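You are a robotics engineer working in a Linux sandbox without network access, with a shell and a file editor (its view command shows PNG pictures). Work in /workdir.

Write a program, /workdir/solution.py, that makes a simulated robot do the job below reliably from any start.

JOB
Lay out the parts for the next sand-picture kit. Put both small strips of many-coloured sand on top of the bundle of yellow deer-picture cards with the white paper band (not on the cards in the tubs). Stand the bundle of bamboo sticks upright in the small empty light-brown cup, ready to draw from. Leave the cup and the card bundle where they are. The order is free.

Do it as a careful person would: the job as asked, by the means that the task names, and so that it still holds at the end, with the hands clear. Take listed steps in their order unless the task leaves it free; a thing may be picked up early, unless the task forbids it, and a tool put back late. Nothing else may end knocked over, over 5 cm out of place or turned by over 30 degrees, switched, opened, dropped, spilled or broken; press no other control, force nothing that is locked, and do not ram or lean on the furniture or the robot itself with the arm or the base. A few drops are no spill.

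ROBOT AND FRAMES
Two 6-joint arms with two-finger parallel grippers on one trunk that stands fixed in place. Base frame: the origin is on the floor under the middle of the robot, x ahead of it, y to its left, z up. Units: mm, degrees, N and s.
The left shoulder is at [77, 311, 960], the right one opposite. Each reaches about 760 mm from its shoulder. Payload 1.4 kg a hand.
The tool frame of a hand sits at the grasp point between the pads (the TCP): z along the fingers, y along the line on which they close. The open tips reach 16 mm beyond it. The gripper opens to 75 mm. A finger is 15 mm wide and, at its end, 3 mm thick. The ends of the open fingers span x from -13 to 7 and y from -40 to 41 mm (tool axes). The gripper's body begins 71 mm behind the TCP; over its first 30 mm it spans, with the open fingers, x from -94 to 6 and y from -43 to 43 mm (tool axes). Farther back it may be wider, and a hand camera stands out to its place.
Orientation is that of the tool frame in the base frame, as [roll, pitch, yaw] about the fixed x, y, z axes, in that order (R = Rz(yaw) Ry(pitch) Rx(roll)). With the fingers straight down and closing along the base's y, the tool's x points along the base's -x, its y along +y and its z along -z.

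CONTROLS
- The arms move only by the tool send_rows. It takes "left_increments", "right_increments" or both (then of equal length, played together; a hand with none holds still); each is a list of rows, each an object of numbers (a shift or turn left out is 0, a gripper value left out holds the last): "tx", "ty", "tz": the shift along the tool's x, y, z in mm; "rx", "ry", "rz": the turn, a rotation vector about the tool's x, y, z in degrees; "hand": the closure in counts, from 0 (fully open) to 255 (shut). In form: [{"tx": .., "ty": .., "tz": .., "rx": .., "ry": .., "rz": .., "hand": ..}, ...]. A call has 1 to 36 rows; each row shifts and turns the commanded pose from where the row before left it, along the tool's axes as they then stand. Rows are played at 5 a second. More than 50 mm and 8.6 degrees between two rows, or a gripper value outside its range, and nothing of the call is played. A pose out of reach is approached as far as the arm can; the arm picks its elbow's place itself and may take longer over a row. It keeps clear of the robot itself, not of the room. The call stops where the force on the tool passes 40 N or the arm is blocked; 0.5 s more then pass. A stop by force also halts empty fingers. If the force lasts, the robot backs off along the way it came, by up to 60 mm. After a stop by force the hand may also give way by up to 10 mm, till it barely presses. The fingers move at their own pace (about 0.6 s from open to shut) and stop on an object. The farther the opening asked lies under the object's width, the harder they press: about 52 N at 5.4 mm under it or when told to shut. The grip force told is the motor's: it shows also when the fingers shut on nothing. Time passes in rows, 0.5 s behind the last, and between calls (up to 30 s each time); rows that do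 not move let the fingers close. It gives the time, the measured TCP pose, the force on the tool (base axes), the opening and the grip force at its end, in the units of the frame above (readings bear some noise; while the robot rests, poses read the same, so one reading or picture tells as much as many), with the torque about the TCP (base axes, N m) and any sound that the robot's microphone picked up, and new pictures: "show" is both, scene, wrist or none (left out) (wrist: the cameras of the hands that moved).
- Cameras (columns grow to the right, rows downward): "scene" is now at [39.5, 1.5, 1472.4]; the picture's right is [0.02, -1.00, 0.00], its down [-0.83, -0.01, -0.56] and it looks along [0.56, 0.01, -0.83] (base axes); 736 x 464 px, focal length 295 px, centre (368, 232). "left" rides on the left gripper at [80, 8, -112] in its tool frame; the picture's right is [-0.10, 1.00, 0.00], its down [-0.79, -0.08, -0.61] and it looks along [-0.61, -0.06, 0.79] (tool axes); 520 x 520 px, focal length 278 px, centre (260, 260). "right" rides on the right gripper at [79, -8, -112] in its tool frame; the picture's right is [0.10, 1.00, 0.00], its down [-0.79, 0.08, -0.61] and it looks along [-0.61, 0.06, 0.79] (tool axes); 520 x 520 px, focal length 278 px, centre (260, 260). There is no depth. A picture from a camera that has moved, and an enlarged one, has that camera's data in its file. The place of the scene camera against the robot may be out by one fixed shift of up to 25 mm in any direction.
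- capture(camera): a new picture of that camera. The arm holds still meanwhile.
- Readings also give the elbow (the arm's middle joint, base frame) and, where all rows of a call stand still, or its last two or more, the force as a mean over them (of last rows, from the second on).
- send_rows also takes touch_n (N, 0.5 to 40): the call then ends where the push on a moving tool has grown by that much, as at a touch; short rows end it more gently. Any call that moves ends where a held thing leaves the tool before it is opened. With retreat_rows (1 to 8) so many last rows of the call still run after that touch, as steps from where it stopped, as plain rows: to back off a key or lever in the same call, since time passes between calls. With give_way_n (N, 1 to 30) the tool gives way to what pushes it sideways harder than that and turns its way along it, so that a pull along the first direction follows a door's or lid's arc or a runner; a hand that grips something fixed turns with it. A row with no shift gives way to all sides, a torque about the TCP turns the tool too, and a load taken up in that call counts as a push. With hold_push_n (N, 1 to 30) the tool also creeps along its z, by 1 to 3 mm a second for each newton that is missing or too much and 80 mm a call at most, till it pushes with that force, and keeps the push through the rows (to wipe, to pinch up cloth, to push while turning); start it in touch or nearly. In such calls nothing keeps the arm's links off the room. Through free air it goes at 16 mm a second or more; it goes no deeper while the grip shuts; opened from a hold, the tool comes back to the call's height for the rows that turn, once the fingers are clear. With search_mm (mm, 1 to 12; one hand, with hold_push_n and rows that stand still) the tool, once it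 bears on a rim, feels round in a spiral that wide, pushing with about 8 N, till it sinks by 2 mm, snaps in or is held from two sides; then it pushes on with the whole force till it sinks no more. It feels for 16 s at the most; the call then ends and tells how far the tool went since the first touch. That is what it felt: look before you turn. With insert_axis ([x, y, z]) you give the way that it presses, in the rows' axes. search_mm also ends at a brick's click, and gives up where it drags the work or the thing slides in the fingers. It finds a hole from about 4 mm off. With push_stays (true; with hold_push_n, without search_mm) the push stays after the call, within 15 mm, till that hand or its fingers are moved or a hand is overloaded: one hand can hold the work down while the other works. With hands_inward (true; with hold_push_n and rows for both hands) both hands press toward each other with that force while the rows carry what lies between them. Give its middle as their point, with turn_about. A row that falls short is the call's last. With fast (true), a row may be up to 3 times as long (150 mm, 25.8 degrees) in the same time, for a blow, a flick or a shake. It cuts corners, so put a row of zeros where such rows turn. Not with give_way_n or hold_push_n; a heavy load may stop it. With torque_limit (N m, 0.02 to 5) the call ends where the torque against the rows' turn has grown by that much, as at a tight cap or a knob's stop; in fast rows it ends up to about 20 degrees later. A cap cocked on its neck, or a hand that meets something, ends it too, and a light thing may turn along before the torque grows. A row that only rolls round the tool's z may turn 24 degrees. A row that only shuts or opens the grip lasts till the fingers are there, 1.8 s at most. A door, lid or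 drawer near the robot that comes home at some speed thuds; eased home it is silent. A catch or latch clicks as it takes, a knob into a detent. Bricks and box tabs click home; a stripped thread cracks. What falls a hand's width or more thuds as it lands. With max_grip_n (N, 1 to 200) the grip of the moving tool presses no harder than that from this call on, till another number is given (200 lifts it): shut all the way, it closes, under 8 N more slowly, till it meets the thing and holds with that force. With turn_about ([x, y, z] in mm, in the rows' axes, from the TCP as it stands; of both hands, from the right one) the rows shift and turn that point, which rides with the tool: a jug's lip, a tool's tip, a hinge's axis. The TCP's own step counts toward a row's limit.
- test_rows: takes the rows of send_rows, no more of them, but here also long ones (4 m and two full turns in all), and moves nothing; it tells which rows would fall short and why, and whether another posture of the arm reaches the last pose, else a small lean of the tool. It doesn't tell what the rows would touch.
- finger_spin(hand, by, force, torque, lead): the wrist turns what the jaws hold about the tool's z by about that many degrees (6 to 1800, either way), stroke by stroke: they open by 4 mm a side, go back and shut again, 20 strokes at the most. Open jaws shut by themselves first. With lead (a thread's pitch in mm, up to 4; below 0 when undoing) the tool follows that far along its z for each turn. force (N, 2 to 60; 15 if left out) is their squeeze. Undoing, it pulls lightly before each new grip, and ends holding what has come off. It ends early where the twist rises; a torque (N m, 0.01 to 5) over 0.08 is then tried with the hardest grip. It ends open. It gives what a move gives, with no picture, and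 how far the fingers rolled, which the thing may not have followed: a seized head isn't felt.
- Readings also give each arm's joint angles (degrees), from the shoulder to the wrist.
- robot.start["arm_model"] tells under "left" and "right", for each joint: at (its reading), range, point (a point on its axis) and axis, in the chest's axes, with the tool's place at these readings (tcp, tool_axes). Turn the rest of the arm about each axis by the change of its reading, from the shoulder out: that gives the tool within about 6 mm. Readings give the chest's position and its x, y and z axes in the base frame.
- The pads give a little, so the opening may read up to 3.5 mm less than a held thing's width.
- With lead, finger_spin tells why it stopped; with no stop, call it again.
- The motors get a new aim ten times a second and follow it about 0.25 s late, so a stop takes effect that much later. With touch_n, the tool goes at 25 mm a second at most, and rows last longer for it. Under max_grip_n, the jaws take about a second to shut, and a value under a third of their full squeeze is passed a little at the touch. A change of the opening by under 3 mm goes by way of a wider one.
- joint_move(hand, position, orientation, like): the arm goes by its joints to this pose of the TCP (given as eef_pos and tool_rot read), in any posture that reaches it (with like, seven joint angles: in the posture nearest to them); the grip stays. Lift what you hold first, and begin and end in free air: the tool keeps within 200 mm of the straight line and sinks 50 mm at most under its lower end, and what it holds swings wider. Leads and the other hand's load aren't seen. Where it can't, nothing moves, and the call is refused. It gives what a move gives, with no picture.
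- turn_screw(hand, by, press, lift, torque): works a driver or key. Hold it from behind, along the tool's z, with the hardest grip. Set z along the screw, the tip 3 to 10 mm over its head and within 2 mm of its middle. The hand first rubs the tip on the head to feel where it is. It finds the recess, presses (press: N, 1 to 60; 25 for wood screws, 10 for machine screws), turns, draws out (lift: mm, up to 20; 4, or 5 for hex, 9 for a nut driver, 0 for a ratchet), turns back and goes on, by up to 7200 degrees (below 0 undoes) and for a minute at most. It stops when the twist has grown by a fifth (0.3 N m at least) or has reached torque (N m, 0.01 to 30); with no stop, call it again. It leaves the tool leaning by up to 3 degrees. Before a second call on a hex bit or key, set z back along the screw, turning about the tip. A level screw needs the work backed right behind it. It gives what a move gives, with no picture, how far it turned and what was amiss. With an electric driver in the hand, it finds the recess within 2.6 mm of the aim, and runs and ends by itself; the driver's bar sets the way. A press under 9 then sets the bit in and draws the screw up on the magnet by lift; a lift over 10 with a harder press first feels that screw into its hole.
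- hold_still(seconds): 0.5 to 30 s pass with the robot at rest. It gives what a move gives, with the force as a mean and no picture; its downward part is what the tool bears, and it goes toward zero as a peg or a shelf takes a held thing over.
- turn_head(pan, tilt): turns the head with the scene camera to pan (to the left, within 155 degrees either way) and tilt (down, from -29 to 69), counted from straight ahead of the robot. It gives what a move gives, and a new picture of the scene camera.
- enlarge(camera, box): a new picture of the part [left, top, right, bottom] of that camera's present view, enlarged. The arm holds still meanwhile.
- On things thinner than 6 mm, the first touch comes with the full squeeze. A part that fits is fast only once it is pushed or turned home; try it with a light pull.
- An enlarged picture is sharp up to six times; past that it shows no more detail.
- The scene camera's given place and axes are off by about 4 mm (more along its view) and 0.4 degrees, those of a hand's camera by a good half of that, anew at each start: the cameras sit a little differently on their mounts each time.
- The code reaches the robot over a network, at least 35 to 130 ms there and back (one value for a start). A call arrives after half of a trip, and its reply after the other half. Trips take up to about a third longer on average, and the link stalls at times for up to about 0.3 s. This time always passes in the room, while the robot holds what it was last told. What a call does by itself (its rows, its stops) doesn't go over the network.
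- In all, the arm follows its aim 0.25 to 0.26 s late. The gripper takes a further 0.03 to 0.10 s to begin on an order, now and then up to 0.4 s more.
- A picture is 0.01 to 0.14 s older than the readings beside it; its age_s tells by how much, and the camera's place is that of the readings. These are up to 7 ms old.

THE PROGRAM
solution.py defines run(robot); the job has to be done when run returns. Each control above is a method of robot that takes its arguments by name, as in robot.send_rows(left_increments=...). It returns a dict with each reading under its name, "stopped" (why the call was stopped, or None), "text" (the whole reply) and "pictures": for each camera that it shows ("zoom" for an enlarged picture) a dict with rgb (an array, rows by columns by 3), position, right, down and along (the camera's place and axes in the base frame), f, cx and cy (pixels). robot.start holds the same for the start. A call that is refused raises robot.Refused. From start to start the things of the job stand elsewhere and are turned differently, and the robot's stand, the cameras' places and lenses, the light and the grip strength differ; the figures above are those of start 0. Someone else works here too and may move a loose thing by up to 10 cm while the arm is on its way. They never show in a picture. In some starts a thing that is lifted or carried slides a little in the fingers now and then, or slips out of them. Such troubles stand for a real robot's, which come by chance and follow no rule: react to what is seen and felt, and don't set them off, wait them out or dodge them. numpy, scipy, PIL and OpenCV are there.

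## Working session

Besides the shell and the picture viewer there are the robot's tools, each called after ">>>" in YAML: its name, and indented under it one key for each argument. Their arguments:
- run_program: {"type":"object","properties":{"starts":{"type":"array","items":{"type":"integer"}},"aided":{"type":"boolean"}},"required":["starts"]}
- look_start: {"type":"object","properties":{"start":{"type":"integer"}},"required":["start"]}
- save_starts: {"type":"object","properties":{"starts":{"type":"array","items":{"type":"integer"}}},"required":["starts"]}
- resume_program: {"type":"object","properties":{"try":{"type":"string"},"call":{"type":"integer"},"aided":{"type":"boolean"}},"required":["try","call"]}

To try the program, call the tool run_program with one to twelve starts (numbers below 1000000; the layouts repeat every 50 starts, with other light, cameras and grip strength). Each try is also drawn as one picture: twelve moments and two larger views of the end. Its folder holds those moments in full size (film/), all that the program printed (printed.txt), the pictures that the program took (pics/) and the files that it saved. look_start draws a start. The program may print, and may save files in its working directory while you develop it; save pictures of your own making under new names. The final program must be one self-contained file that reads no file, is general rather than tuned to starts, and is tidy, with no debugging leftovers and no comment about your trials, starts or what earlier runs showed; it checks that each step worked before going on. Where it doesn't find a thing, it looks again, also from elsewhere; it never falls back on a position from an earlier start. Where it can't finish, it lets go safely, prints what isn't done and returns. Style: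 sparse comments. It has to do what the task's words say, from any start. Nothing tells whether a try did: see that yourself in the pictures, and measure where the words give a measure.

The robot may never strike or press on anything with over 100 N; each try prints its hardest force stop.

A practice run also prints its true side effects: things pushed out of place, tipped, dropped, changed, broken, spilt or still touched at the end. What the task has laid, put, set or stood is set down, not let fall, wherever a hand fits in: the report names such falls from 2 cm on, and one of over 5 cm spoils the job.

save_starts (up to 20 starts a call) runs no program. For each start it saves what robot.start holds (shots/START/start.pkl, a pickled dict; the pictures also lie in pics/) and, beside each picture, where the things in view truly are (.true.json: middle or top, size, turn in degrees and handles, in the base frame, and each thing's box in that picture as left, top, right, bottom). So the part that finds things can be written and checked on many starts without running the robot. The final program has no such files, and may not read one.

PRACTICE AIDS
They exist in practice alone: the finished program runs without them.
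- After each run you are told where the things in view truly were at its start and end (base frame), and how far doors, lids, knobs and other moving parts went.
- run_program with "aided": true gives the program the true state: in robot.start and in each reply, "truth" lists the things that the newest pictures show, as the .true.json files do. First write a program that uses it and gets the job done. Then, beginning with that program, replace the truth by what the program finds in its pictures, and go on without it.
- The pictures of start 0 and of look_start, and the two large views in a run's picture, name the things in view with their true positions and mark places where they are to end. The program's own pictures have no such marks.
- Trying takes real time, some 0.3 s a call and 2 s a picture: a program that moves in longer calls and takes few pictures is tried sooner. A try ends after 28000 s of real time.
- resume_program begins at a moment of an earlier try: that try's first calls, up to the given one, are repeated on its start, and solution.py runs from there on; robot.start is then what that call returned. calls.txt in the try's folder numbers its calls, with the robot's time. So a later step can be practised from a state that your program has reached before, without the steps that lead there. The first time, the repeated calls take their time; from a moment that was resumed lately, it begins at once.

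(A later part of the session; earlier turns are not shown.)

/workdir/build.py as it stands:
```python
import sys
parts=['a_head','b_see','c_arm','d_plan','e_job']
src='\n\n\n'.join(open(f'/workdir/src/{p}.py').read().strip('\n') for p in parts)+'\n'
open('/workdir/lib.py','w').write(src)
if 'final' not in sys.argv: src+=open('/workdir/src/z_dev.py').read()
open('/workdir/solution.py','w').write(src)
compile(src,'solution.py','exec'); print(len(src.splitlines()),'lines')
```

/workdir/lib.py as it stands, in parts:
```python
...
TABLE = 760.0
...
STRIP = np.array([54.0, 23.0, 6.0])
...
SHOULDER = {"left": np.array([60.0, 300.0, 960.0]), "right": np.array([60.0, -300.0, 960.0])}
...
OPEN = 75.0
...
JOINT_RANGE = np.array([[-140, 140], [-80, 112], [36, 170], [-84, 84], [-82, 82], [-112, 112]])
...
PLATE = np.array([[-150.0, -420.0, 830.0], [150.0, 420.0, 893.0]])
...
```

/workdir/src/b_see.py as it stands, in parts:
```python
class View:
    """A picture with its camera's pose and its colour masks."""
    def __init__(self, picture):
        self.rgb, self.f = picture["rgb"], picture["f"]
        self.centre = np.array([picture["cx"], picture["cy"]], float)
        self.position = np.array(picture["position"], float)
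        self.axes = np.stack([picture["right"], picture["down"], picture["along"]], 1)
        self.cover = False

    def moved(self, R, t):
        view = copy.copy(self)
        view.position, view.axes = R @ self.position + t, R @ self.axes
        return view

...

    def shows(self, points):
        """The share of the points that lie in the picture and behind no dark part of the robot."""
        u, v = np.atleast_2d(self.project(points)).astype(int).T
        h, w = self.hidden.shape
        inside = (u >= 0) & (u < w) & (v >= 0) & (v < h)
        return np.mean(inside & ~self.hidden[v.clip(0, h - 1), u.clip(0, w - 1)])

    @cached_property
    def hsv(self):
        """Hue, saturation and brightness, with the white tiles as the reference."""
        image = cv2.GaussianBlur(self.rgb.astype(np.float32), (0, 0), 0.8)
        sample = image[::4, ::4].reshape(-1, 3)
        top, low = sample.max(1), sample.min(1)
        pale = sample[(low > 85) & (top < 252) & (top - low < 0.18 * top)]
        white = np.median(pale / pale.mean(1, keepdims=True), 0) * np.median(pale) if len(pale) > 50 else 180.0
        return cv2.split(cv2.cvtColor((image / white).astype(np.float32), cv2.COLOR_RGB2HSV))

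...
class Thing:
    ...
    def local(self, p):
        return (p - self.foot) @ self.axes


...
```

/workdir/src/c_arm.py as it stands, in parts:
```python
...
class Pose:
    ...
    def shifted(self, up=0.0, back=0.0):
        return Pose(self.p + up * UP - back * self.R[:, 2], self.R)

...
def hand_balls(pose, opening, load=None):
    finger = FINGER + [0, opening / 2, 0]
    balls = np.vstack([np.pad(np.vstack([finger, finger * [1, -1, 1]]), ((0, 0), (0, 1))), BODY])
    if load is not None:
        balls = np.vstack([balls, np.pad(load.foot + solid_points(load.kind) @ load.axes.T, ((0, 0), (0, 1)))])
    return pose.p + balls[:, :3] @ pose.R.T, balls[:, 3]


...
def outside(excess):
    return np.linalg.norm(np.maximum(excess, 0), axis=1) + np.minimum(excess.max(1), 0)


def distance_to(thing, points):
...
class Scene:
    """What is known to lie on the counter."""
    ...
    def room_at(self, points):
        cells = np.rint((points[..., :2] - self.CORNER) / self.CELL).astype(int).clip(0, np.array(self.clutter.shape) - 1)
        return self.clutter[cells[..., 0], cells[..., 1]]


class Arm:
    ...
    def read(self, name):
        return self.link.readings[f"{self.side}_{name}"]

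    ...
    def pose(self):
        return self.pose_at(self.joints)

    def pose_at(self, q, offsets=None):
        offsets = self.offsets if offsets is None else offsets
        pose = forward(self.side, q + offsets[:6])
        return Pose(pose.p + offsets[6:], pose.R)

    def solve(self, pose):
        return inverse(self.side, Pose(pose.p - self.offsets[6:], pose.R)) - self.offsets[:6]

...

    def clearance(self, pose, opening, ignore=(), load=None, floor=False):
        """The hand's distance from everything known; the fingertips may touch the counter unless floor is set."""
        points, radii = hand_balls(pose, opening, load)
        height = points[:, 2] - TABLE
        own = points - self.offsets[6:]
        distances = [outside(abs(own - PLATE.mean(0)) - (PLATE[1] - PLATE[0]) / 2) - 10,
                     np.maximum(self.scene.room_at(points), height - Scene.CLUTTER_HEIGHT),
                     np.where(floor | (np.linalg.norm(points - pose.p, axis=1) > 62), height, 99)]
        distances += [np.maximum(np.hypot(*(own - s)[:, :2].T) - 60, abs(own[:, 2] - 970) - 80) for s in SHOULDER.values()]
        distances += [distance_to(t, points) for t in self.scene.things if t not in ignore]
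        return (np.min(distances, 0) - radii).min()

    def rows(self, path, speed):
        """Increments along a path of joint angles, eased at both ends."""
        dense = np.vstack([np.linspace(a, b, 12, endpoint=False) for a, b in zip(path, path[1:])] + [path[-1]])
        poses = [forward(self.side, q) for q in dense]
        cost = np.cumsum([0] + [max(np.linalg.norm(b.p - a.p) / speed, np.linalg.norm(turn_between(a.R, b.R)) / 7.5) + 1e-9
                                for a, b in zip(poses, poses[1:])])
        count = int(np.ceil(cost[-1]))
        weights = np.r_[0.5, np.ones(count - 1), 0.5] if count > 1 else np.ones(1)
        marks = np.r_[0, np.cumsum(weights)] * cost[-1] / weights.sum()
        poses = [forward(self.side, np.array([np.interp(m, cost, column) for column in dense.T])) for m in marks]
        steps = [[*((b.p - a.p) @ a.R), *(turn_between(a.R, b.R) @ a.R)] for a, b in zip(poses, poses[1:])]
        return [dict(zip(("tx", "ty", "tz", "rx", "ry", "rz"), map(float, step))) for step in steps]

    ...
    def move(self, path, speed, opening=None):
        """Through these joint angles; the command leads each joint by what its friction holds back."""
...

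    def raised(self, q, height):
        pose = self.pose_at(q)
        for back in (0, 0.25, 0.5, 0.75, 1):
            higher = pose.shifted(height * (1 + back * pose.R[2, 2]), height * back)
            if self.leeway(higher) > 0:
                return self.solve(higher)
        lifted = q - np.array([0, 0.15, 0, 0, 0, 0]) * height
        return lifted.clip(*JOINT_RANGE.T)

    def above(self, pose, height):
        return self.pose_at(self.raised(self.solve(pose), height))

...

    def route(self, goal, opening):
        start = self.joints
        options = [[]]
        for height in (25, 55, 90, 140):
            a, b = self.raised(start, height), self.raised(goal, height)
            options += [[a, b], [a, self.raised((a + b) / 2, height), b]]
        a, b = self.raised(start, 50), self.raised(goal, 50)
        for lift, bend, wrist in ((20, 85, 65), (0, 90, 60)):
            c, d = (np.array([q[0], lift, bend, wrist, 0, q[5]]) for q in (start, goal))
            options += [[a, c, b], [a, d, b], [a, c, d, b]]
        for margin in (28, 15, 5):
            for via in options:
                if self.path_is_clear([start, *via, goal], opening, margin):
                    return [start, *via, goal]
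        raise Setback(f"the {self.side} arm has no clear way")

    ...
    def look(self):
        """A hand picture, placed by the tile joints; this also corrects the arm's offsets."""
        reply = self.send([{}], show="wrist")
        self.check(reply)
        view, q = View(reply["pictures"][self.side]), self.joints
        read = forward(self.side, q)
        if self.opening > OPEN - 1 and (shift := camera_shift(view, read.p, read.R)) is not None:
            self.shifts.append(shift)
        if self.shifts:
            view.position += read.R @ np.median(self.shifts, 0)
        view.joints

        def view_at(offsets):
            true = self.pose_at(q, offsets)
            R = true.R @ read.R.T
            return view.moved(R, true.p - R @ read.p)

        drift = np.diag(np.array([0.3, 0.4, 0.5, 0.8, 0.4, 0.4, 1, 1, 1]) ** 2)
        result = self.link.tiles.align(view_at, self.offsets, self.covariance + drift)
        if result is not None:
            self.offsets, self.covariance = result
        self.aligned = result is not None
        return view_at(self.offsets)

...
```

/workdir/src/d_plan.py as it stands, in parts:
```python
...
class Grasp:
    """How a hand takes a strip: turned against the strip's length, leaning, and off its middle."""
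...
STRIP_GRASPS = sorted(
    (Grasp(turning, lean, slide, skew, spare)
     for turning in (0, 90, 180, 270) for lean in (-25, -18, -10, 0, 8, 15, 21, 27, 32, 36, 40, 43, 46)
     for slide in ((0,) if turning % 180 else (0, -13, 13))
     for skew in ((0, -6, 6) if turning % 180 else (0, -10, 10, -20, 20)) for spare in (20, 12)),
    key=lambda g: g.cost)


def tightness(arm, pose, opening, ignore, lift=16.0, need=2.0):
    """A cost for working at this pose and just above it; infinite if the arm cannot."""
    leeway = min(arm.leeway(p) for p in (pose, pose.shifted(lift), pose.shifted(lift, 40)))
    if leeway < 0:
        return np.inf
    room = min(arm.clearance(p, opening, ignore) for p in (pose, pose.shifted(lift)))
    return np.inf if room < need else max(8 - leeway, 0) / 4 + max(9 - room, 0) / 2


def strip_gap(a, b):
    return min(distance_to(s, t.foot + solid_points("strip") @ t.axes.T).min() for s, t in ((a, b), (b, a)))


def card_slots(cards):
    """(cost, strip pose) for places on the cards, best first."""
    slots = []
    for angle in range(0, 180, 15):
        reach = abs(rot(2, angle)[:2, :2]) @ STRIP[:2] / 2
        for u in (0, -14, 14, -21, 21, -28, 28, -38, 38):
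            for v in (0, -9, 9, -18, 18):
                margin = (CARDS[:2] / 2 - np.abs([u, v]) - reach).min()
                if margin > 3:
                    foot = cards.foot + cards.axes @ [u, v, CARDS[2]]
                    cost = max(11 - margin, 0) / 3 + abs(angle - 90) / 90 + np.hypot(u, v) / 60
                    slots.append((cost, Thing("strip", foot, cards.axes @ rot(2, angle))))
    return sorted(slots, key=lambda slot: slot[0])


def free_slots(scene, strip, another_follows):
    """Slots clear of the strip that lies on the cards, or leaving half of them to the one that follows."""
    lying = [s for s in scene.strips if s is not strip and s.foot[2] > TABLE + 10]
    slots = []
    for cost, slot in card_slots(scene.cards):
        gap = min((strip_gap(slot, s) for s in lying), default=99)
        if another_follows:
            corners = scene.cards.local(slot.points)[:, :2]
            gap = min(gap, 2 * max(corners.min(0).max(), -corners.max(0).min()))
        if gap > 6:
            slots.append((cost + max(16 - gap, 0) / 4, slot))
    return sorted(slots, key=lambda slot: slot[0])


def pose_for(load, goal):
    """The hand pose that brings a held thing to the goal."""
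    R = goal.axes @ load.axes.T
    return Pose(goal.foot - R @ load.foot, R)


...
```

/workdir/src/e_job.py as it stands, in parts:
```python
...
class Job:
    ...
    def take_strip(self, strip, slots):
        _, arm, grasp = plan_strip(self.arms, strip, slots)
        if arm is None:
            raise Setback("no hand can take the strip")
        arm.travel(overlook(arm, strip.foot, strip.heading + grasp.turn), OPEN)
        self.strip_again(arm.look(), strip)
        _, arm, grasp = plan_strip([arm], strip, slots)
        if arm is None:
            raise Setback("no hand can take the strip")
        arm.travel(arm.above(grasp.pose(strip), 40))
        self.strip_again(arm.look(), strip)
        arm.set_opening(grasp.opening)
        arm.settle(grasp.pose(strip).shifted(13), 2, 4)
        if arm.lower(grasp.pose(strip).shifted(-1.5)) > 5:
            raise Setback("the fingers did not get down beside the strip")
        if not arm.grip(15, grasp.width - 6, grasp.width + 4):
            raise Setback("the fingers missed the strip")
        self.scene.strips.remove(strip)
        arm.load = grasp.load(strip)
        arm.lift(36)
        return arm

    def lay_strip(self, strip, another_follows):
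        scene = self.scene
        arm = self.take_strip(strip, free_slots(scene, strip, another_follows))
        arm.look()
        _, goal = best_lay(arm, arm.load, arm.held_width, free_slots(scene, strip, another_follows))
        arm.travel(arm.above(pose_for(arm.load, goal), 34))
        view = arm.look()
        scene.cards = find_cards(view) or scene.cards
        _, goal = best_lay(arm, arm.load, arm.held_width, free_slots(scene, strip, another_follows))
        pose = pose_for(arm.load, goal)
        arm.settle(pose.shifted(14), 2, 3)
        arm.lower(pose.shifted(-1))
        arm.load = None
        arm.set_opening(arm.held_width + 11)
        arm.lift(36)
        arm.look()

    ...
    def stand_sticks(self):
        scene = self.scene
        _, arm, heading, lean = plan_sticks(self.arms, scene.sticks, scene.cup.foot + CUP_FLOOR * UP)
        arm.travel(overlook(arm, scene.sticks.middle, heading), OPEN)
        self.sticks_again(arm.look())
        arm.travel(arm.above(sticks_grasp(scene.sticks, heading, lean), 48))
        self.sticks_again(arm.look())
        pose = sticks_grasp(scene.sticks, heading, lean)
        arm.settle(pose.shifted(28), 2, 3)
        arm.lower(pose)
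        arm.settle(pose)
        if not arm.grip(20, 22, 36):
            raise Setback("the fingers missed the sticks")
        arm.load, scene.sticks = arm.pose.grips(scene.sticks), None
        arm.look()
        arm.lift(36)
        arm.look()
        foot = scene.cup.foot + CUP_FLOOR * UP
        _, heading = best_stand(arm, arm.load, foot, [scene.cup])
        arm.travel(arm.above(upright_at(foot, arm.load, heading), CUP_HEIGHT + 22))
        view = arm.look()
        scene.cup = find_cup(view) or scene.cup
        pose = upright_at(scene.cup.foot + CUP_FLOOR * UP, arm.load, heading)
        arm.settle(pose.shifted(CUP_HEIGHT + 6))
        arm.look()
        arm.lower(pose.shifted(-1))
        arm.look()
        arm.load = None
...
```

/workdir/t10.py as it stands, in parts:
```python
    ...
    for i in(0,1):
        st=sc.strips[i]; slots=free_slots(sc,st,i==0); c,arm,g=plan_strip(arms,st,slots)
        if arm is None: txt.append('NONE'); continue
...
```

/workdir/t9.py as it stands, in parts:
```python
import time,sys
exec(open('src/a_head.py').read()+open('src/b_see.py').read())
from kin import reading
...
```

View /workdir/v/m.png

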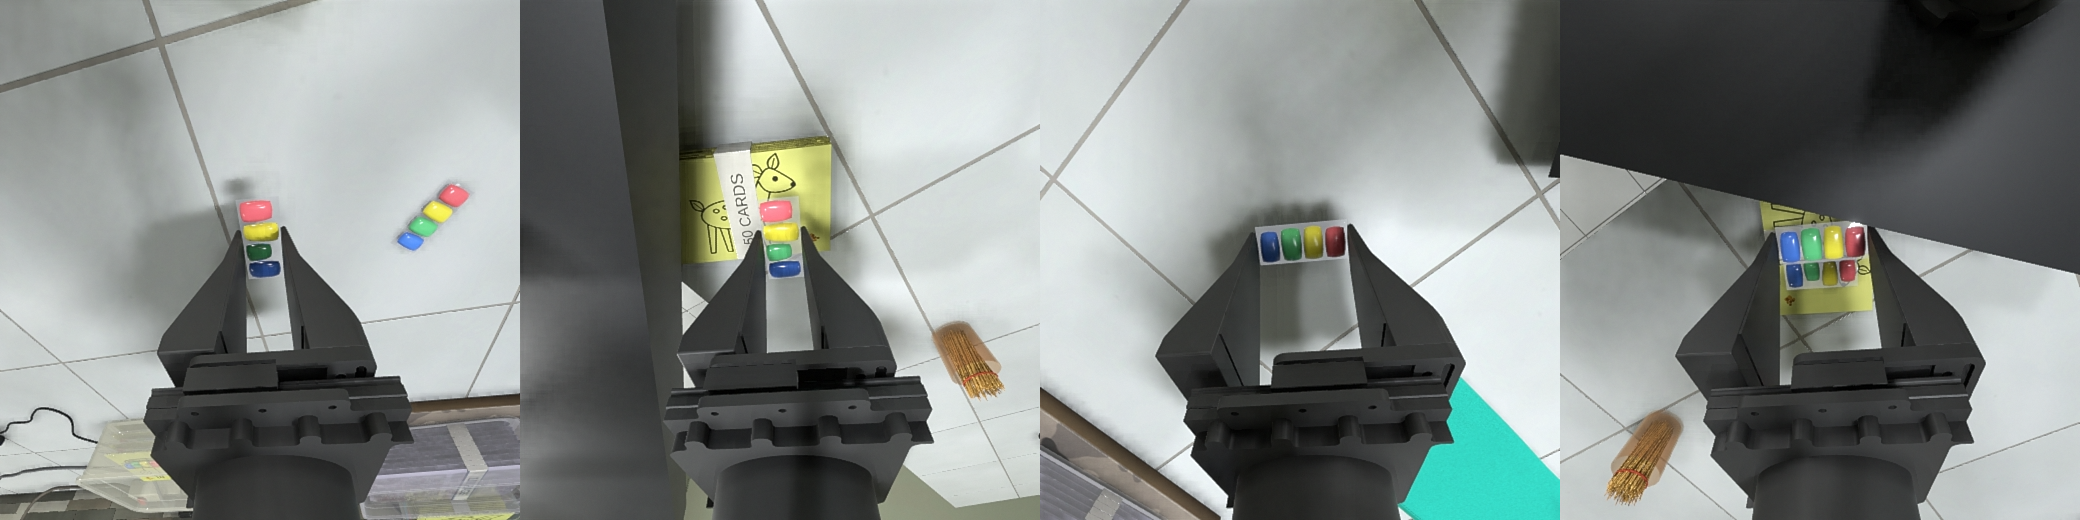

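```bash
cd /workdir && python3 - <<'E'
import re
p='src/c_arm.py'; s=open(p).read()
old=s[s.index('    def clearance(self'):s.index('    def rows(self')]
new='''    def own_room(self, pose, opening, load=None):
        """The hand's distance from the robot's base plate and shoulders, less what the robot itself keeps free."""
        points, radii = hand_balls(pose, opening, load)
        camera = (points - pose.p) @ pose.R[:, 0] > 60
        points = points - self.offsets[6:]
        plate = outside(abs(points - PLATE.mean(0)) - (PLATE[1] - PLATE[0]) / 2) - np.where(camera, 8, 18)
        shoulders = [np.maximum(np.hypot(*(points - s)[:, :2].T) - 60, abs(points[:, 2] - 970) - 80) for s in SHOULDER.values()]
        return (np.min([plate, *shoulders], 0) - radii).min()

    def clearance(self, pose, opening, ignore=(), load=None, floor=False):
        """The hand's distance from everything known; the fingertips may touch the counter unless floor is set."""
        points, radii = hand_balls(pose, opening, load)
        height = points[:, 2] - TABLE
        distances = [np.maximum(self.scene.room_at(points), height - Scene.CLUTTER_HEIGHT),
                     np.where(floor | (np.linalg.norm(points - pose.p, axis=1) > 62), height, 99)]
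        distances += [distance_to(t, points) for t in self.scene.things if t not in ignore]
        return min((np.min(distances, 0) - radii).min(), self.own_room(pose, opening, load))

'''
s=s.replace(old,new)
old=s[s.index('    def raised(self'):s.index('    def route(self')]
new='''    def above(self, pose, height, opening):
        """A reachable pose that much higher: straight up, or else partly back along the fingers."""
        for back in (0, 0.25, 0.5, 0.75, 1):
            higher = pose.shifted(height * (1 + back * pose.R[2, 2]), height * back)
            if self.leeway(higher) > 0 and self.own_room(higher, opening) > 0:
                return higher
        return self.pose_at((self.solve(pose) - np.array([0, 0.15, 0, 0, 0, 0]) * height).clip(*JOINT_RANGE.T))

    def lift(self, height):
        clear = self.pose.shifted(16)
        self.move([self.solve(clear), self.solve(self.above(clear, height - 16, self.opening))], 10.0)

'''
s=s.replace(old,new)
s=s.replace('''        start = self.joints
        options = [[]]
''','''        def raised(q, height):
            return self.solve(self.above(self.pose_at(q), height, opening))

        start = self.joints
        options = [[]]
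''').replace('self.raised(','raised(')
s=s.replace("        view.joints\n","")
s=s.replace("""        view, q = View(reply["pictures"][self.side]), self.joints
""","""        view, q = View(reply["pictures"][self.side]), self.joints
""")
open(p,'w').write(s)

p='src/b_see.py'; s=open(p).read()
s=s.replace('''        view = copy.copy(self)
''','''        view = copy.copy(self)
''')
s=s.replace('''        self.cover = False

    def moved''','''        self.cover = False
        self.hsv = self.colours()
        self.joints = self.find_joints()

    def moved''')
s=s.replace('''    @cached_property
    def hsv(self):''','''    def colours(self):''').replace('''    @cached_property
    def joints(self):''','''    def find_joints(self):''')
open(p,'w').write(s)

p='src/d_plan.py'; s=open(p).read()
old=s[s.index('def tightness'):s.index('def card_slots')]
new='''def tightness(arm, pose, opening, ignore, lift=16.0, need=2.0):
    """A cost for working at this pose and for coming down to it; infinite if the arm cannot."""
    leeway = min(arm.leeway(p) for p in (pose, pose.shifted(lift), pose.shifted(lift, 40)))
    if leeway < 0 or (room := arm.clearance(pose, opening, ignore)) < need:
        return np.inf
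    room = min(room, *(arm.clearance(p, opening, ignore) for p in (pose.shifted(lift), arm.above(pose, lift + 22, opening))))
    return np.inf if room < need else max(8 - leeway, 0) / 4 + max(9 - room, 0) / 2


def strip_gap(a, b):
    corners = (a.local(b.points)[:, :2], b.local(a.points)[:, :2])
    return max((np.maximum(c.min(0), -c.max(0)) - STRIP[:2] / 2).max() for c in corners)


'''
s=s.replace(old,new)
old=s[s.index('def free_slots'):s.index('def pose_for')]
new='''def crowding(gap):
    return max(16 - gap, 0) / 4 if gap > 6 else np.inf


def ranked(slots):
    return sorted((slot for slot in slots if slot[0] < np.inf), key=lambda slot: slot[0])


def free_slots(arms, strip, another_follows):
    """Slots clear of the strip that lies on the cards, or leaving a good one to the strip that follows."""
    scene = arms[0].scene
    lying = [s for s in scene.strips if s is not strip and s.foot[2] > TABLE + 10]
    slots = ranked((cost + sum(crowding(strip_gap(slot, s)) for s in lying), slot) for cost, slot in card_slots(scene.cards))
    if not another_follows:
        return slots
    seconds = ranked((cost + min(arm_cost(arm, slot, [strip]) for arm in arms), slot) for cost, slot in slots)[:60]
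    return ranked((cost + min((c + crowding(strip_gap(slot, s) - 4) for c, s in seconds), default=np.inf), slot)
                  for cost, slot in slots)


def arm_cost(arm, slot, ignore):
    """How awkward it is at best for this arm to lay a strip in the slot."""
    least = np.inf
    for grasp in PLAIN_GRASPS:
        if grasp.cost < least:
            least = min(least, grasp.cost + tightness(arm, grasp.pose(slot), grasp.width + 10, (*ignore, arm.scene.cards)))
    return least


'''
s=s.replace(old,new)
s=s.replace('''    key=lambda g: g.cost)
''','''    key=lambda g: g.cost)
PLAIN_GRASPS = [g for g in STRIP_GRASPS if g == Grasp(g.turn, g.lean) and g.lean in (-18, 0, 21, 32, 43)]
''')
s=s.replace('    return sorted(slots, key=lambda slot: slot[0])\n\n\ndef crowding','    return slots\n\n\ndef crowding').replace('"""(cost, strip pose) for places on the cards, best first."""','"""(cost, strip pose) for places on the cards."""')
open(p,'w').write(s)

p='src/e_job.py'; s=open(p).read()
s=s.replace('free_slots(scene, strip','free_slots(self.arms, strip')
s=s.replace('arm.above(grasp.pose(strip), 40)','arm.above(grasp.pose(strip), 40, OPEN)').replace('goal), 34)','goal), 34, arm.opening)').replace('lean), 48)','lean), 48, OPEN)').replace('CUP_HEIGHT + 22)','CUP_HEIGHT + 22, arm.opening)')
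open(p,'w').write(s)
s=open('t10.py').read().replace('free_slots(sc,st','free_slots(arms,st'); open('t10.py','w').write(s)
E
python3 build.py && nproc && time python3 t10.py
```

```text
1266 lines
2
0 sticks 0.8 r 16 | 4.4 l w23 lean43 sl0 sk0 sp20 at [-21.   0.] -90 | 3.9 l w23 lean40 sl0 sk0 sp20 at [21. -0.] -90 1.7s
1 sticks 0.5 l 8 | 5.7 l w23 lean-18 sl0 sk0 sp20 at [-14.  -9.] 0 | 2.3 l w23 lean8 sl0 sk0 sp20 at [38.  0.] 90 6.3s
2 sticks 0.3 r 0 | 1.1 l w23 lean15 sl0 sk0 sp20 at [-28.   0.] -90 | 2.1 r w23 lean27 sl0 sk0 sp20 at [14. -0.] -90 1.5s
3 sticks 0.5 r 8 | 0.4 l w23 lean0 sl0 sk0 sp20 at [-21.   0.] 90 | 2.1 l w23 lean27 sl0 sk0 sp20 at [21. -0.] 90 1.4s
4 sticks 0.4 r 0 | 0.4 l w23 lean0 sl0 sk0 sp20 at [-21.  -0.] -90 | 5.9 r w54 lean36 sl0 sk0 sp20 at [21.  0.] -90 1.3s
5 sticks 1.4 r 24 | 4.7 l w23 lean-10 sl13 sk0 sp20 at [38. -0.] -90 | 6.2 l w23 lean-18 sl13 sk0 sp20 at [-28.   0.] -75 10.9s
6 sticks 0.3 r 0 | 0.6 l w23 lean8 sl0 sk0 sp20 at [-21.  -0.] -90 | 5.7 l w23 lean46 sl0 sk0 sp20 at [21.  0.] -90 1.4s
7 sticks 0.8 r 16 | 3.9 l w23 lean40 sl0 sk0 sp20 at [-21.   0.] -90 | 1.5 r w23 lean21 sl0 sk0 sp20 at [21. -0.] -90 1.5s
8 sticks 0.3 r 0 | 1.3 l w23 lean15 sl0 sk0 sp20 at [-21.  -0.] -90 | 0.6 r w23 lean8 sl0 sk0 sp20 at [21.  0.] -90 1.3s
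9 sticks 0.3 r 0 | 0.4 l w23 lean0 sl0 sk0 sp20 at [-21.  -0.] 90 | 2.9 r w23 lean8 sl0 sk0 sp20 at [28.  0.] 60 1.6s
10 sticks 0.3 r 0 | 0.5 l w23 lean0 sl0 sk0 sp20 at [-21.   0.] -90 | 3.3 r w23 lean36 sl0 sk0 sp20 at [21. -0.] 90 1.4s
11 sticks 0.7 r 16 | 0.4 l w23 lean0 sl0 sk0 sp20 at [-21.   0.] 90 | 0.4 l w23 lean0 sl0 sk0 sp20 at [21. -0.] 90 1.6s
12 sticks 0.3 r 0 | 0.9 l w23 lean-10 sl0 sk0 sp20 at [-38.  -0.] -90 | 1.3 l w23 lean0 sl0 sk0 sp20 at [21.  0.] -45 2.2s
13 sticks 0.4 r 0 | 0.5 l w23 lean0 sl0 sk0 sp20 at [-21.   0.] -90 | 4.0 r w54 lean21 sl0 sk0 sp20 at [21. -0.] -90 1.8s
14 sticks 0.5 r 8 | 2.7 l w23 lean32 sl0 sk0 sp20 at [-21.  -0.] -90 | 7.5 l w54 lean46 sl0 sk0 sp20 at [21.  0.] -90 1.8s
15 sticks 0.4 r 0 | 6.1 l w23 lean43 sl0 sk10 sp20 at [-21.   0.] -90 | 4.6 r w54 lean27 sl0 sk0 sp20 at [21. -0.] -90 1.7s
16 sticks 0.7 r 8 | 1.0 l w23 lean15 sl0 sk0 sp20 at [-21.   0.] -90 | 5.2 l w54 lean27 sl0 sk0 sp20 at [21. -0.] 90 1.9s
17 sticks 0.8 r 16 | 4.6 l w54 lean27 sl0 sk0 sp20 at [-21.   0.] 90 | 8.3 l w23 lean46 sl-13 sk0 sp20 at [28.  0.] -75 2.3s
18 sticks 0.3 r 0 | 1.0 l w23 lean15 sl0 sk0 sp20 at [-21.   0.] 90 | 1.0 r w23 lean15 sl0 sk0 sp20 at [21. -0.] 90 1.6s
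19 sticks 0.5 r 8 | 0.6 l w23 lean8 sl0 sk0 sp20 at [-21.  -0.] 90 | 3.5 r w23 lean27 sl0 sk0 sp20 at [21.  0.] 90 1.6s
20 sticks 0.4 r 0 | 8.1 l w23 lean46 sl13 sk0 sp20 at [-38.   0.] -90 | 0.5 r w23 lean0 sl0 sk0 sp20 at [14.  0.] -90 1.7s
21 sticks 0.3 r 0 | 1.5 l w23 lean21 sl0 sk0 sp20 at [21. -0.] -90 | 3.1 r w23 lean32 sl0 sk0 sp20 at [-21.   0.] -90 1.4s
22 sticks 0.3 r 0 | 3.3 l w23 lean36 sl0 sk0 sp20 at [-21.   0.] -90 | 9.6 l w54 lean46 sl0 sk-6 sp20 at [21. -0.] -90 1.7s
23 sticks 0.5 r 8 | 5.8 l w54 lean36 sl0 sk0 sp20 at [-21.  -0.] -90 | 3.9 r w23 lean40 sl0 sk0 sp20 at [21.  0.] -90 1.8s
24 sticks 0.3 r -8 | 0.3 l w23 lean0 sl0 sk0 sp20 at [-21.  -0.] -90 | 0.4 l w23 lean0 sl0 sk0 sp20 at [21.  0.] -90 1.6s
25 sticks 0.4 r 0 | 0.6 l w23 lean0 sl0 sk0 sp20 at [14.  0.] -90 | 0.6 r w23 lean8 sl0 sk0 sp20 at [-28.  -0.] -90 2.3s
26 sticks 2.6 r 36 | 0.4 l w23 lean0 sl0 sk0 sp20 at [-21.   0.] -90 | 4.6 l w54 lean27 sl0 sk0 sp20 at [21. -0.] -90 1.5s
27 sticks 0.5 r 8 | 0.4 l w23 lean0 sl0 sk0 sp20 at [-21.   0.] -90 | 1.5 l w23 lean21 sl0 sk0 sp20 at [21. -0.] -90 1.5s
28 sticks 0.4 r 0 | 1.5 l w23 lean0 sl0 sk0 sp20 at [21.  0.] -75 | 0.5 l w23 lean0 sl0 sk0 sp20 at [-28.   0.] -90 1.8s
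29 sticks 0.8 r 16 | 1.6 l w23 lean8 sl0 sk0 sp20 at [28. -0.] 75 | 4.0 l w54 lean21 sl0 sk0 sp20 at [-21.  -0.] 90 1.6s
real	1m4.321s
user	1m4.404s
sys	0m0.101s
```

>>> run_program:
  starts: [1,5,16,17,18,19,20,21,22,23,24,25]
  aided: true

```text
start 1: the program ran to its end; ended at 137 s after 92 calls; force stops 0; side effects: none; picture: runs/015_start1/film.png
truly, at the start (base frame, mm): sand strip middle [291.0, 474.0, 763.0], turned 8.0 degrees; card bundle middle [201.0, 279.0, 770.0], turned 17.0 degrees; sand strip middle [343.0, 374.0, 763.0], turned 36.0 degrees; stick bundle middle [363.0, 35.0, 792.0], turned 89.0 degrees; stick cup top [442.0, 162.0, 764.0], turned 27.0 degrees; stick cup middle [442.0, 162.0, 784.0], turned 27.0 degrees
truly, at the end (base frame, mm): sand strip middle [291.0, 474.0, 763.0], turned 8.0 degrees; card bundle middle [201.0, 279.0, 770.0], turned 16.0 degrees; sand strip middle [208.0, 281.0, 783.0], turned -55.0 degrees; stick bundle middle [442.0, 161.0, 796.0], turned 112.0 degrees; stick cup top [442.0, 162.0, 764.0], turned 27.0 degrees; green mat middle [114.0, 731.0, 761.0]
truly, parts that move: top stock drawer slides from 0 (shut) to 475 (open) mm: 0 at the start, 0 to 0 on the way, 0 at the end; second stock drawer slides from 0 (shut) to 475 (open) mm: 0 at the start, 0 to 0 on the way, 0 at the end
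no hand can take the strip
no hand can take the strip
no hand can take the strip
no hand can take the strip
no hand can take the strip
no hand can take the strip

start 5: the program ran to its end; ended at 113 s after 61 calls; force stops 0; side effects: sand strip is still touched; picture: runs/015_start5/film.png
truly, at the start (base frame, mm): sand strip middle [223.0, 544.0, 763.0], turned 25.0 degrees; card bundle middle [161.0, 431.0, 770.0], turned -21.0 degrees; sand strip middle [320.0, 424.0, 763.0], turned 76.0 degrees; stick bundle middle [469.0, -26.0, 792.0], turned 75.0 degrees; stick cup top [260.0, 206.0, 764.0], turned -170.0 degrees; stick cup middle [260.0, 206.0, 784.0], turned -170.0 degrees; top stock drawer middle [467.0, 226.0, 614.0], slid to 0.0 (shut 0.0, open 475.0)
truly, at the end (base frame, mm): sand strip middle [223.0, 544.0, 763.0], turned 25.0 degrees; card bundle middle [161.0, 431.0, 770.0], turned -21.0 degrees; sand strip middle [174.0, 441.0, 812.0], turned 1.0 degrees; stick bundle middle [259.0, 206.0, 796.0], turned 110.0 degrees; stick cup top [260.0, 206.0, 764.0], turned -170.0 degrees; stick cup middle [260.0, 206.0, 784.0], turned -170.0 degrees; green mat middle [114.0, 731.0, 761.0]; top stock drawer middle [467.0, 226.0, 614.0], slid to 0.0 (shut 0.0, open 475.0)
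truly, parts that move: top stock drawer slides from 0 (shut) to 475 (open) mm: 0 at the start, 0 to 0 on the way, 0 at the end; second stock drawer slides from 0 (shut) to 475 (open) mm: 0 at the start, 0 to 0 on the way, 0 at the end
the left hand does not settle

start 16: the program ran to its end; ended at 161 s after 106 calls; force stops 0; side effects: none; picture: runs/015_start16/film.png
truly, at the start (base frame, mm): sand strip middle [563.0, 243.0, 763.0], turned 106.0 degrees; card bundle middle [442.0, 194.0, 770.0], turned 11.0 degrees; sand strip middle [597.0, 62.0, 763.0], turned -93.0 degrees; stick bundle middle [422.0, -244.0, 792.0], turned 26.0 degrees; stick cup top [492.0, -123.0, 764.0], turned 107.0 degrees; stick cup middle [492.0, -123.0, 784.0], turned 107.0 degrees; top stock drawer middle [540.0, -70.0, 614.0], slid to 0.0 (shut 0.0, open 475.0)
truly, at the end (base frame, mm): sand strip middle [463.0, 198.0, 783.0], turned 101.0 degrees; card bundle middle [442.0, 194.0, 770.0], turned 11.0 degrees; sand strip middle [422.0, 191.0, 783.0], turned -79.0 degrees; stick bundle middle [490.0, -123.0, 796.0], turned 39.0 degrees; stick cup top [492.0, -123.0, 764.0], turned 107.0 degrees
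truly, parts that move: top stock drawer slides from 0 (shut) to 475 (open) mm: 0 at the start, 0 to 0 on the way, 0 at the end; second stock drawer slides from 0 (shut) to 475 (open) mm: 0 at the start, 0 to 0 on the way, 0 at the end
the sticks are not where they were

start 17: the program ran to its end; ended at 93 s after 71 calls; force stops 0; side effects: none; picture: runs/015_start17/film.png
truly, at the start (base frame, mm): sand strip middle [625.0, 285.0, 763.0], turned 75.0 degrees; card bundle middle [399.0, 257.0, 770.0], turned 174.0 degrees; sand strip middle [674.0, 2.0, 763.0], turned -35.0 degrees; stick bundle middle [451.0, -321.0, 792.0], turned 30.0 degrees; stick cup top [509.0, -111.0, 764.0], turned -170.0 degrees; stick cup middle [509.0, -111.0, 784.0], turned -170.0 degrees
truly, at the end (base frame, mm): sand strip middle [625.0, 285.0, 763.0], turned 75.0 degrees; card bundle middle [399.0, 257.0, 770.0], turned 174.0 degrees; sand strip middle [674.0, 2.0, 763.0], turned -35.0 degrees; stick bundle middle [512.0, -114.0, 796.0], turned 61.0 degrees; stick cup top [509.0, -111.0, 764.0], turned -171.0 degrees
truly, parts that move: top stock drawer slides from 0 (shut) to 475 (open) mm: 0 at the start, 0 to 0 on the way, 0 at the end; second stock drawer slides from 0 (shut) to 475 (open) mm: 0 at the start, 0 to 0 on the way, 0 at the end
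no hand can take the strip
no hand can take the strip
no hand can take the strip
no hand can take the strip
no hand can take the strip
no hand can take the strip
no hand can take the strip

start 18: the program ran to its end; ended at 143 s after 98 calls; force stops 0; side effects: none; picture: runs/015_start18/film.png
truly, at the start (base frame, mm): sand strip middle [504.0, 37.0, 763.0], turned 5.0 degrees; card bundle middle [390.0, 90.0, 770.0], turned 107.0 degrees; sand strip middle [548.0, -107.0, 763.0], turned 18.0 degrees; stick bundle middle [392.0, -257.0, 792.0], turned 45.0 degrees; stick cup top [419.0, -157.0, 764.0], turned -76.0 degrees; stick cup middle [419.0, -157.0, 784.0], turned -76.0 degrees
truly, at the end (base frame, mm): sand strip middle [384.0, 111.0, 783.0], turned 16.0 degrees; card bundle middle [390.0, 90.0, 770.0], turned 107.0 degrees; sand strip middle [396.0, 70.0, 783.0], turned 17.0 degrees; stick bundle middle [416.0, -157.0, 796.0], turned 59.0 degrees; stick cup top [419.0, -157.0, 764.0], turned -76.0 degrees

start 19: the program ran to its end; ended at 163 s after 104 calls; force stops 0; side effects: none; picture: runs/015_start19/film.png
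truly, at the start (base frame, mm): sand strip middle [505.0, 72.0, 763.0], turned 22.0 degrees; card bundle middle [333.0, 125.0, 770.0], turned 93.0 degrees; sand strip middle [551.0, -57.0, 763.0], turned 91.0 degrees; stick bundle middle [422.0, -391.0, 792.0], turned 169.0 degrees; stick cup top [465.0, -173.0, 764.0], turned 132.0 degrees; stick cup middle [465.0, -173.0, 784.0], turned 132.0 degrees; small usb plug middle [446.0, 677.0, 763.0], turned -30.0 degrees; green mat middle [598.0, 386.0, 761.0]
truly, at the end (base frame, mm): sand strip middle [330.0, 99.0, 783.0], turned 3.0 degrees; card bundle middle [333.0, 125.0, 770.0], turned 93.0 degrees; sand strip middle [334.0, 146.0, 783.0], turned -12.0 degrees; stick bundle middle [465.0, -172.0, 796.0], turned -158.0 degrees; stick cup top [465.0, -173.0, 764.0], turned 132.0 degrees
truly, parts that move: top stock drawer slides from 0 (shut) to 475 (open) mm: 0 at the start, 0 to 0 on the way, 0 at the end; second stock drawer slides from 0 (shut) to 475 (open) mm: 0 at the start, 0 to 0 on the way, 0 at the end

start 20: the program ran to its end; ended at 149 s after 98 calls; force stops 0; side effects: none; picture: runs/015_start20/film.png
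truly, at the start (base frame, mm): sand strip middle [684.0, 34.0, 763.0], turned 149.0 degrees; card bundle middle [344.0, -80.0, 770.0], turned 104.0 degrees; sand strip middle [515.0, -178.0, 763.0], turned -23.0 degrees; stick bundle middle [482.0, -323.0, 792.0], turned 148.0 degrees; stick cup top [443.0, -246.0, 764.0], turned 67.0 degrees; stick cup middle [443.0, -246.0, 784.0], turned 67.0 degrees; green mat middle [598.0, 436.0, 761.0]; top stock drawer middle [490.0, -170.0, 614.0], slid to 0.0 (shut 0.0, open 475.0); small usb plug middle [446.0, 727.0, 763.0], turned -30.0 degrees
truly, at the end (base frame, mm): sand strip middle [345.0, -108.0, 783.0], turned -166.0 degrees; card bundle middle [344.0, -78.0, 770.0], turned 104.0 degrees; sand strip middle [340.0, -65.0, 783.0], turned 13.0 degrees; stick bundle middle [442.0, -246.0, 796.0], turned 159.0 degrees; stick cup top [443.0, -246.0, 764.0], turned 67.0 degrees
truly, parts that move: top stock drawer slides from 0 (shut) to 475 (open) mm: 0 at the start, 0 to 0 on the way, 0 at the end; second stock drawer slides from 0 (shut) to 475 (open) mm: 0 at the start, 0 to 0 on the way, 0 at the end

start 21: the program ran to its end; ended at 149 s after 98 calls; force stops 0; side effects: none; picture: runs/015_start21/film.png
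truly, at the start (base frame, mm): sand strip middle [549.0, 60.0, 763.0], turned 168.0 degrees; card bundle middle [394.0, -103.0, 770.0], turned 154.0 degrees; sand strip middle [642.0, -141.0, 763.0], turned 41.0 degrees; stick bundle middle [377.0, -362.0, 792.0], turned -19.0 degrees; stick cup top [440.0, -283.0, 764.0], turned -62.0 degrees; stick cup middle [440.0, -283.0, 784.0], turned -62.0 degrees; green mat middle [548.0, 436.0, 761.0]; olive towel middle [645.0, -550.0, 781.0]
truly, at the end (base frame, mm): sand strip middle [375.0, -93.0, 783.0], turned 64.0 degrees; card bundle middle [394.0, -103.0, 770.0], turned 154.0 degrees; sand strip middle [412.0, -110.0, 783.0], turned 65.0 degrees; stick bundle middle [439.0, -281.0, 796.0], turned -6.0 degrees; stick cup top [440.0, -283.0, 764.0], turned -62.0 degrees

start 22: the program ran to its end; ended at 88 s after 70 calls; force stops 0; side effects: none; picture: runs/015_start22/film.png
truly, at the start (base frame, mm): sand strip middle [622.0, 98.0, 763.0], turned 120.0 degrees; card bundle middle [381.0, -60.0, 770.0], turned -96.0 degrees; sand strip middle [654.0, 6.0, 763.0], turned -89.0 degrees; stick bundle middle [357.0, -450.0, 792.0], turned 94.0 degrees; stick cup top [389.0, -203.0, 764.0], turned 164.0 degrees; stick cup middle [389.0, -203.0, 784.0], turned 164.0 degrees; green mat middle [548.0, 436.0, 761.0]; small usb plug middle [396.0, 727.0, 763.0], turned -30.0 degrees
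truly, at the end (base frame, mm): sand strip middle [622.0, 98.0, 763.0], turned 120.0 degrees; card bundle middle [381.0, -60.0, 770.0], turned -96.0 degrees; sand strip middle [654.0, 6.0, 763.0], turned -89.0 degrees; stick bundle middle [388.0, -204.0, 796.0], turned 133.0 degrees; stick cup top [389.0, -203.0, 764.0], turned 164.0 degrees
no hand can take the strip
no hand can take the strip
no hand can take the strip
no hand can take the strip
no hand can take the strip
no hand can take the strip
no hand can take the strip

start 23: the program ran to its end; ended at 146 s after 97 calls; force stops 0; side effects: none; picture: runs/015_start23/film.png
truly, at the start (base frame, mm): sand strip middle [667.0, 157.0, 763.0], turned 73.0 degrees; card bundle middle [452.0, 43.0, 770.0], turned -28.0 degrees; sand strip middle [581.0, 75.0, 763.0], turned 39.0 degrees; stick bundle middle [489.0, -174.0, 792.0], turned -138.0 degrees; stick cup top [384.0, -203.0, 764.0], turned -60.0 degrees; stick cup middle [384.0, -203.0, 784.0], turned -60.0 degrees; small usb plug middle [446.0, 677.0, 763.0], turned -30.0 degrees; green mat middle [598.0, 386.0, 761.0]
truly, at the end (base frame, mm): sand strip middle [474.0, 29.0, 783.0], turned 63.0 degrees; card bundle middle [452.0, 43.0, 770.0], turned -28.0 degrees; sand strip middle [441.0, 50.0, 783.0], turned 62.0 degrees; stick bundle middle [384.0, -204.0, 796.0], turned -138.0 degrees; stick cup top [384.0, -203.0, 764.0], turned -60.0 degrees
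truly, parts that move: top stock drawer slides from 0 (shut) to 475 (open) mm: 0 at the start, 0 to 0 on the way, 0 at the end; second stock drawer slides from 0 (shut) to 475 (open) mm: 0 at the start, 0 to 0 on the way, 0 at the end

start 24: the program ran to its end; ended at 38 s after 24 calls; force stops 0; side effects: none; picture: runs/015_start24/film.png
truly, at the start (base frame, mm): sand strip middle [338.0, 190.0, 763.0], turned -90.0 degrees; card bundle middle [274.0, 69.0, 770.0], turned 13.0 degrees; sand strip middle [462.0, 111.0, 763.0], turned -22.0 degrees; stick bundle middle [215.0, -228.0, 792.0], turned -136.0 degrees; stick cup top [327.0, -148.0, 764.0], turned -149.0 degrees; stick cup middle [327.0, -148.0, 784.0], turned -149.0 degrees
truly, at the end (base frame, mm): sand strip middle [338.0, 190.0, 763.0], turned -90.0 degrees; card bundle middle [274.0, 69.0, 770.0], turned 13.0 degrees; sand strip middle [462.0, 111.0, 763.0], turned -22.0 degrees; stick bundle middle [215.0, -228.0, 792.0], turned -136.0 degrees; stick cup top [327.0, -148.0, 764.0], turned -149.0 degrees; stick cup middle [327.0, -148.0, 784.0], turned -149.0 degrees
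truly, parts that move: top stock drawer slides from 0 (shut) to 475 (open) mm: 0 at the start, 0 to 0 on the way, 0 at the end
the right hand does not settle
the right arm has no clear way
the right arm has no clear way
the right arm has no clear way
the right arm has no clear way
the right arm has no clear way
the right arm has no clear way
the right arm has no clear way

start 25: the program ran to its end; ended at 158 s after 100 calls; force stops 0; side effects: none; picture: runs/015_start25/film.png
truly, at the start (base frame, mm): sand strip middle [465.0, 104.0, 763.0], turned -19.0 degrees; card bundle middle [243.0, 124.0, 770.0], turned -155.0 degrees; sand strip middle [471.0, -16.0, 763.0], turned 34.0 degrees; stick bundle middle [446.0, -185.0, 792.0], turned -32.0 degrees; stick cup top [250.0, -89.0, 764.0], turned 140.0 degrees; stick cup middle [250.0, -89.0, 784.0], turned 140.0 degrees; green mat middle [548.0, 436.0, 761.0]; small usb plug middle [396.0, 727.0, 763.0], turned -30.0 degrees
truly, at the end (base frame, mm): sand strip middle [225.0, 116.0, 783.0], turned -65.0 degrees; card bundle middle [245.0, 125.0, 770.0], turned -155.0 degrees; sand strip middle [264.0, 135.0, 783.0], turned 113.0 degrees; stick bundle middle [249.0, -90.0, 796.0], turned -2.0 degrees; stick cup top [250.0, -89.0, 764.0], turned 140.0 degrees
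truly, parts that move: top stock drawer slides from 0 (shut) to 475 (open) mm: 0 at the start, 0 to 0 on the way, 0 at the end
```

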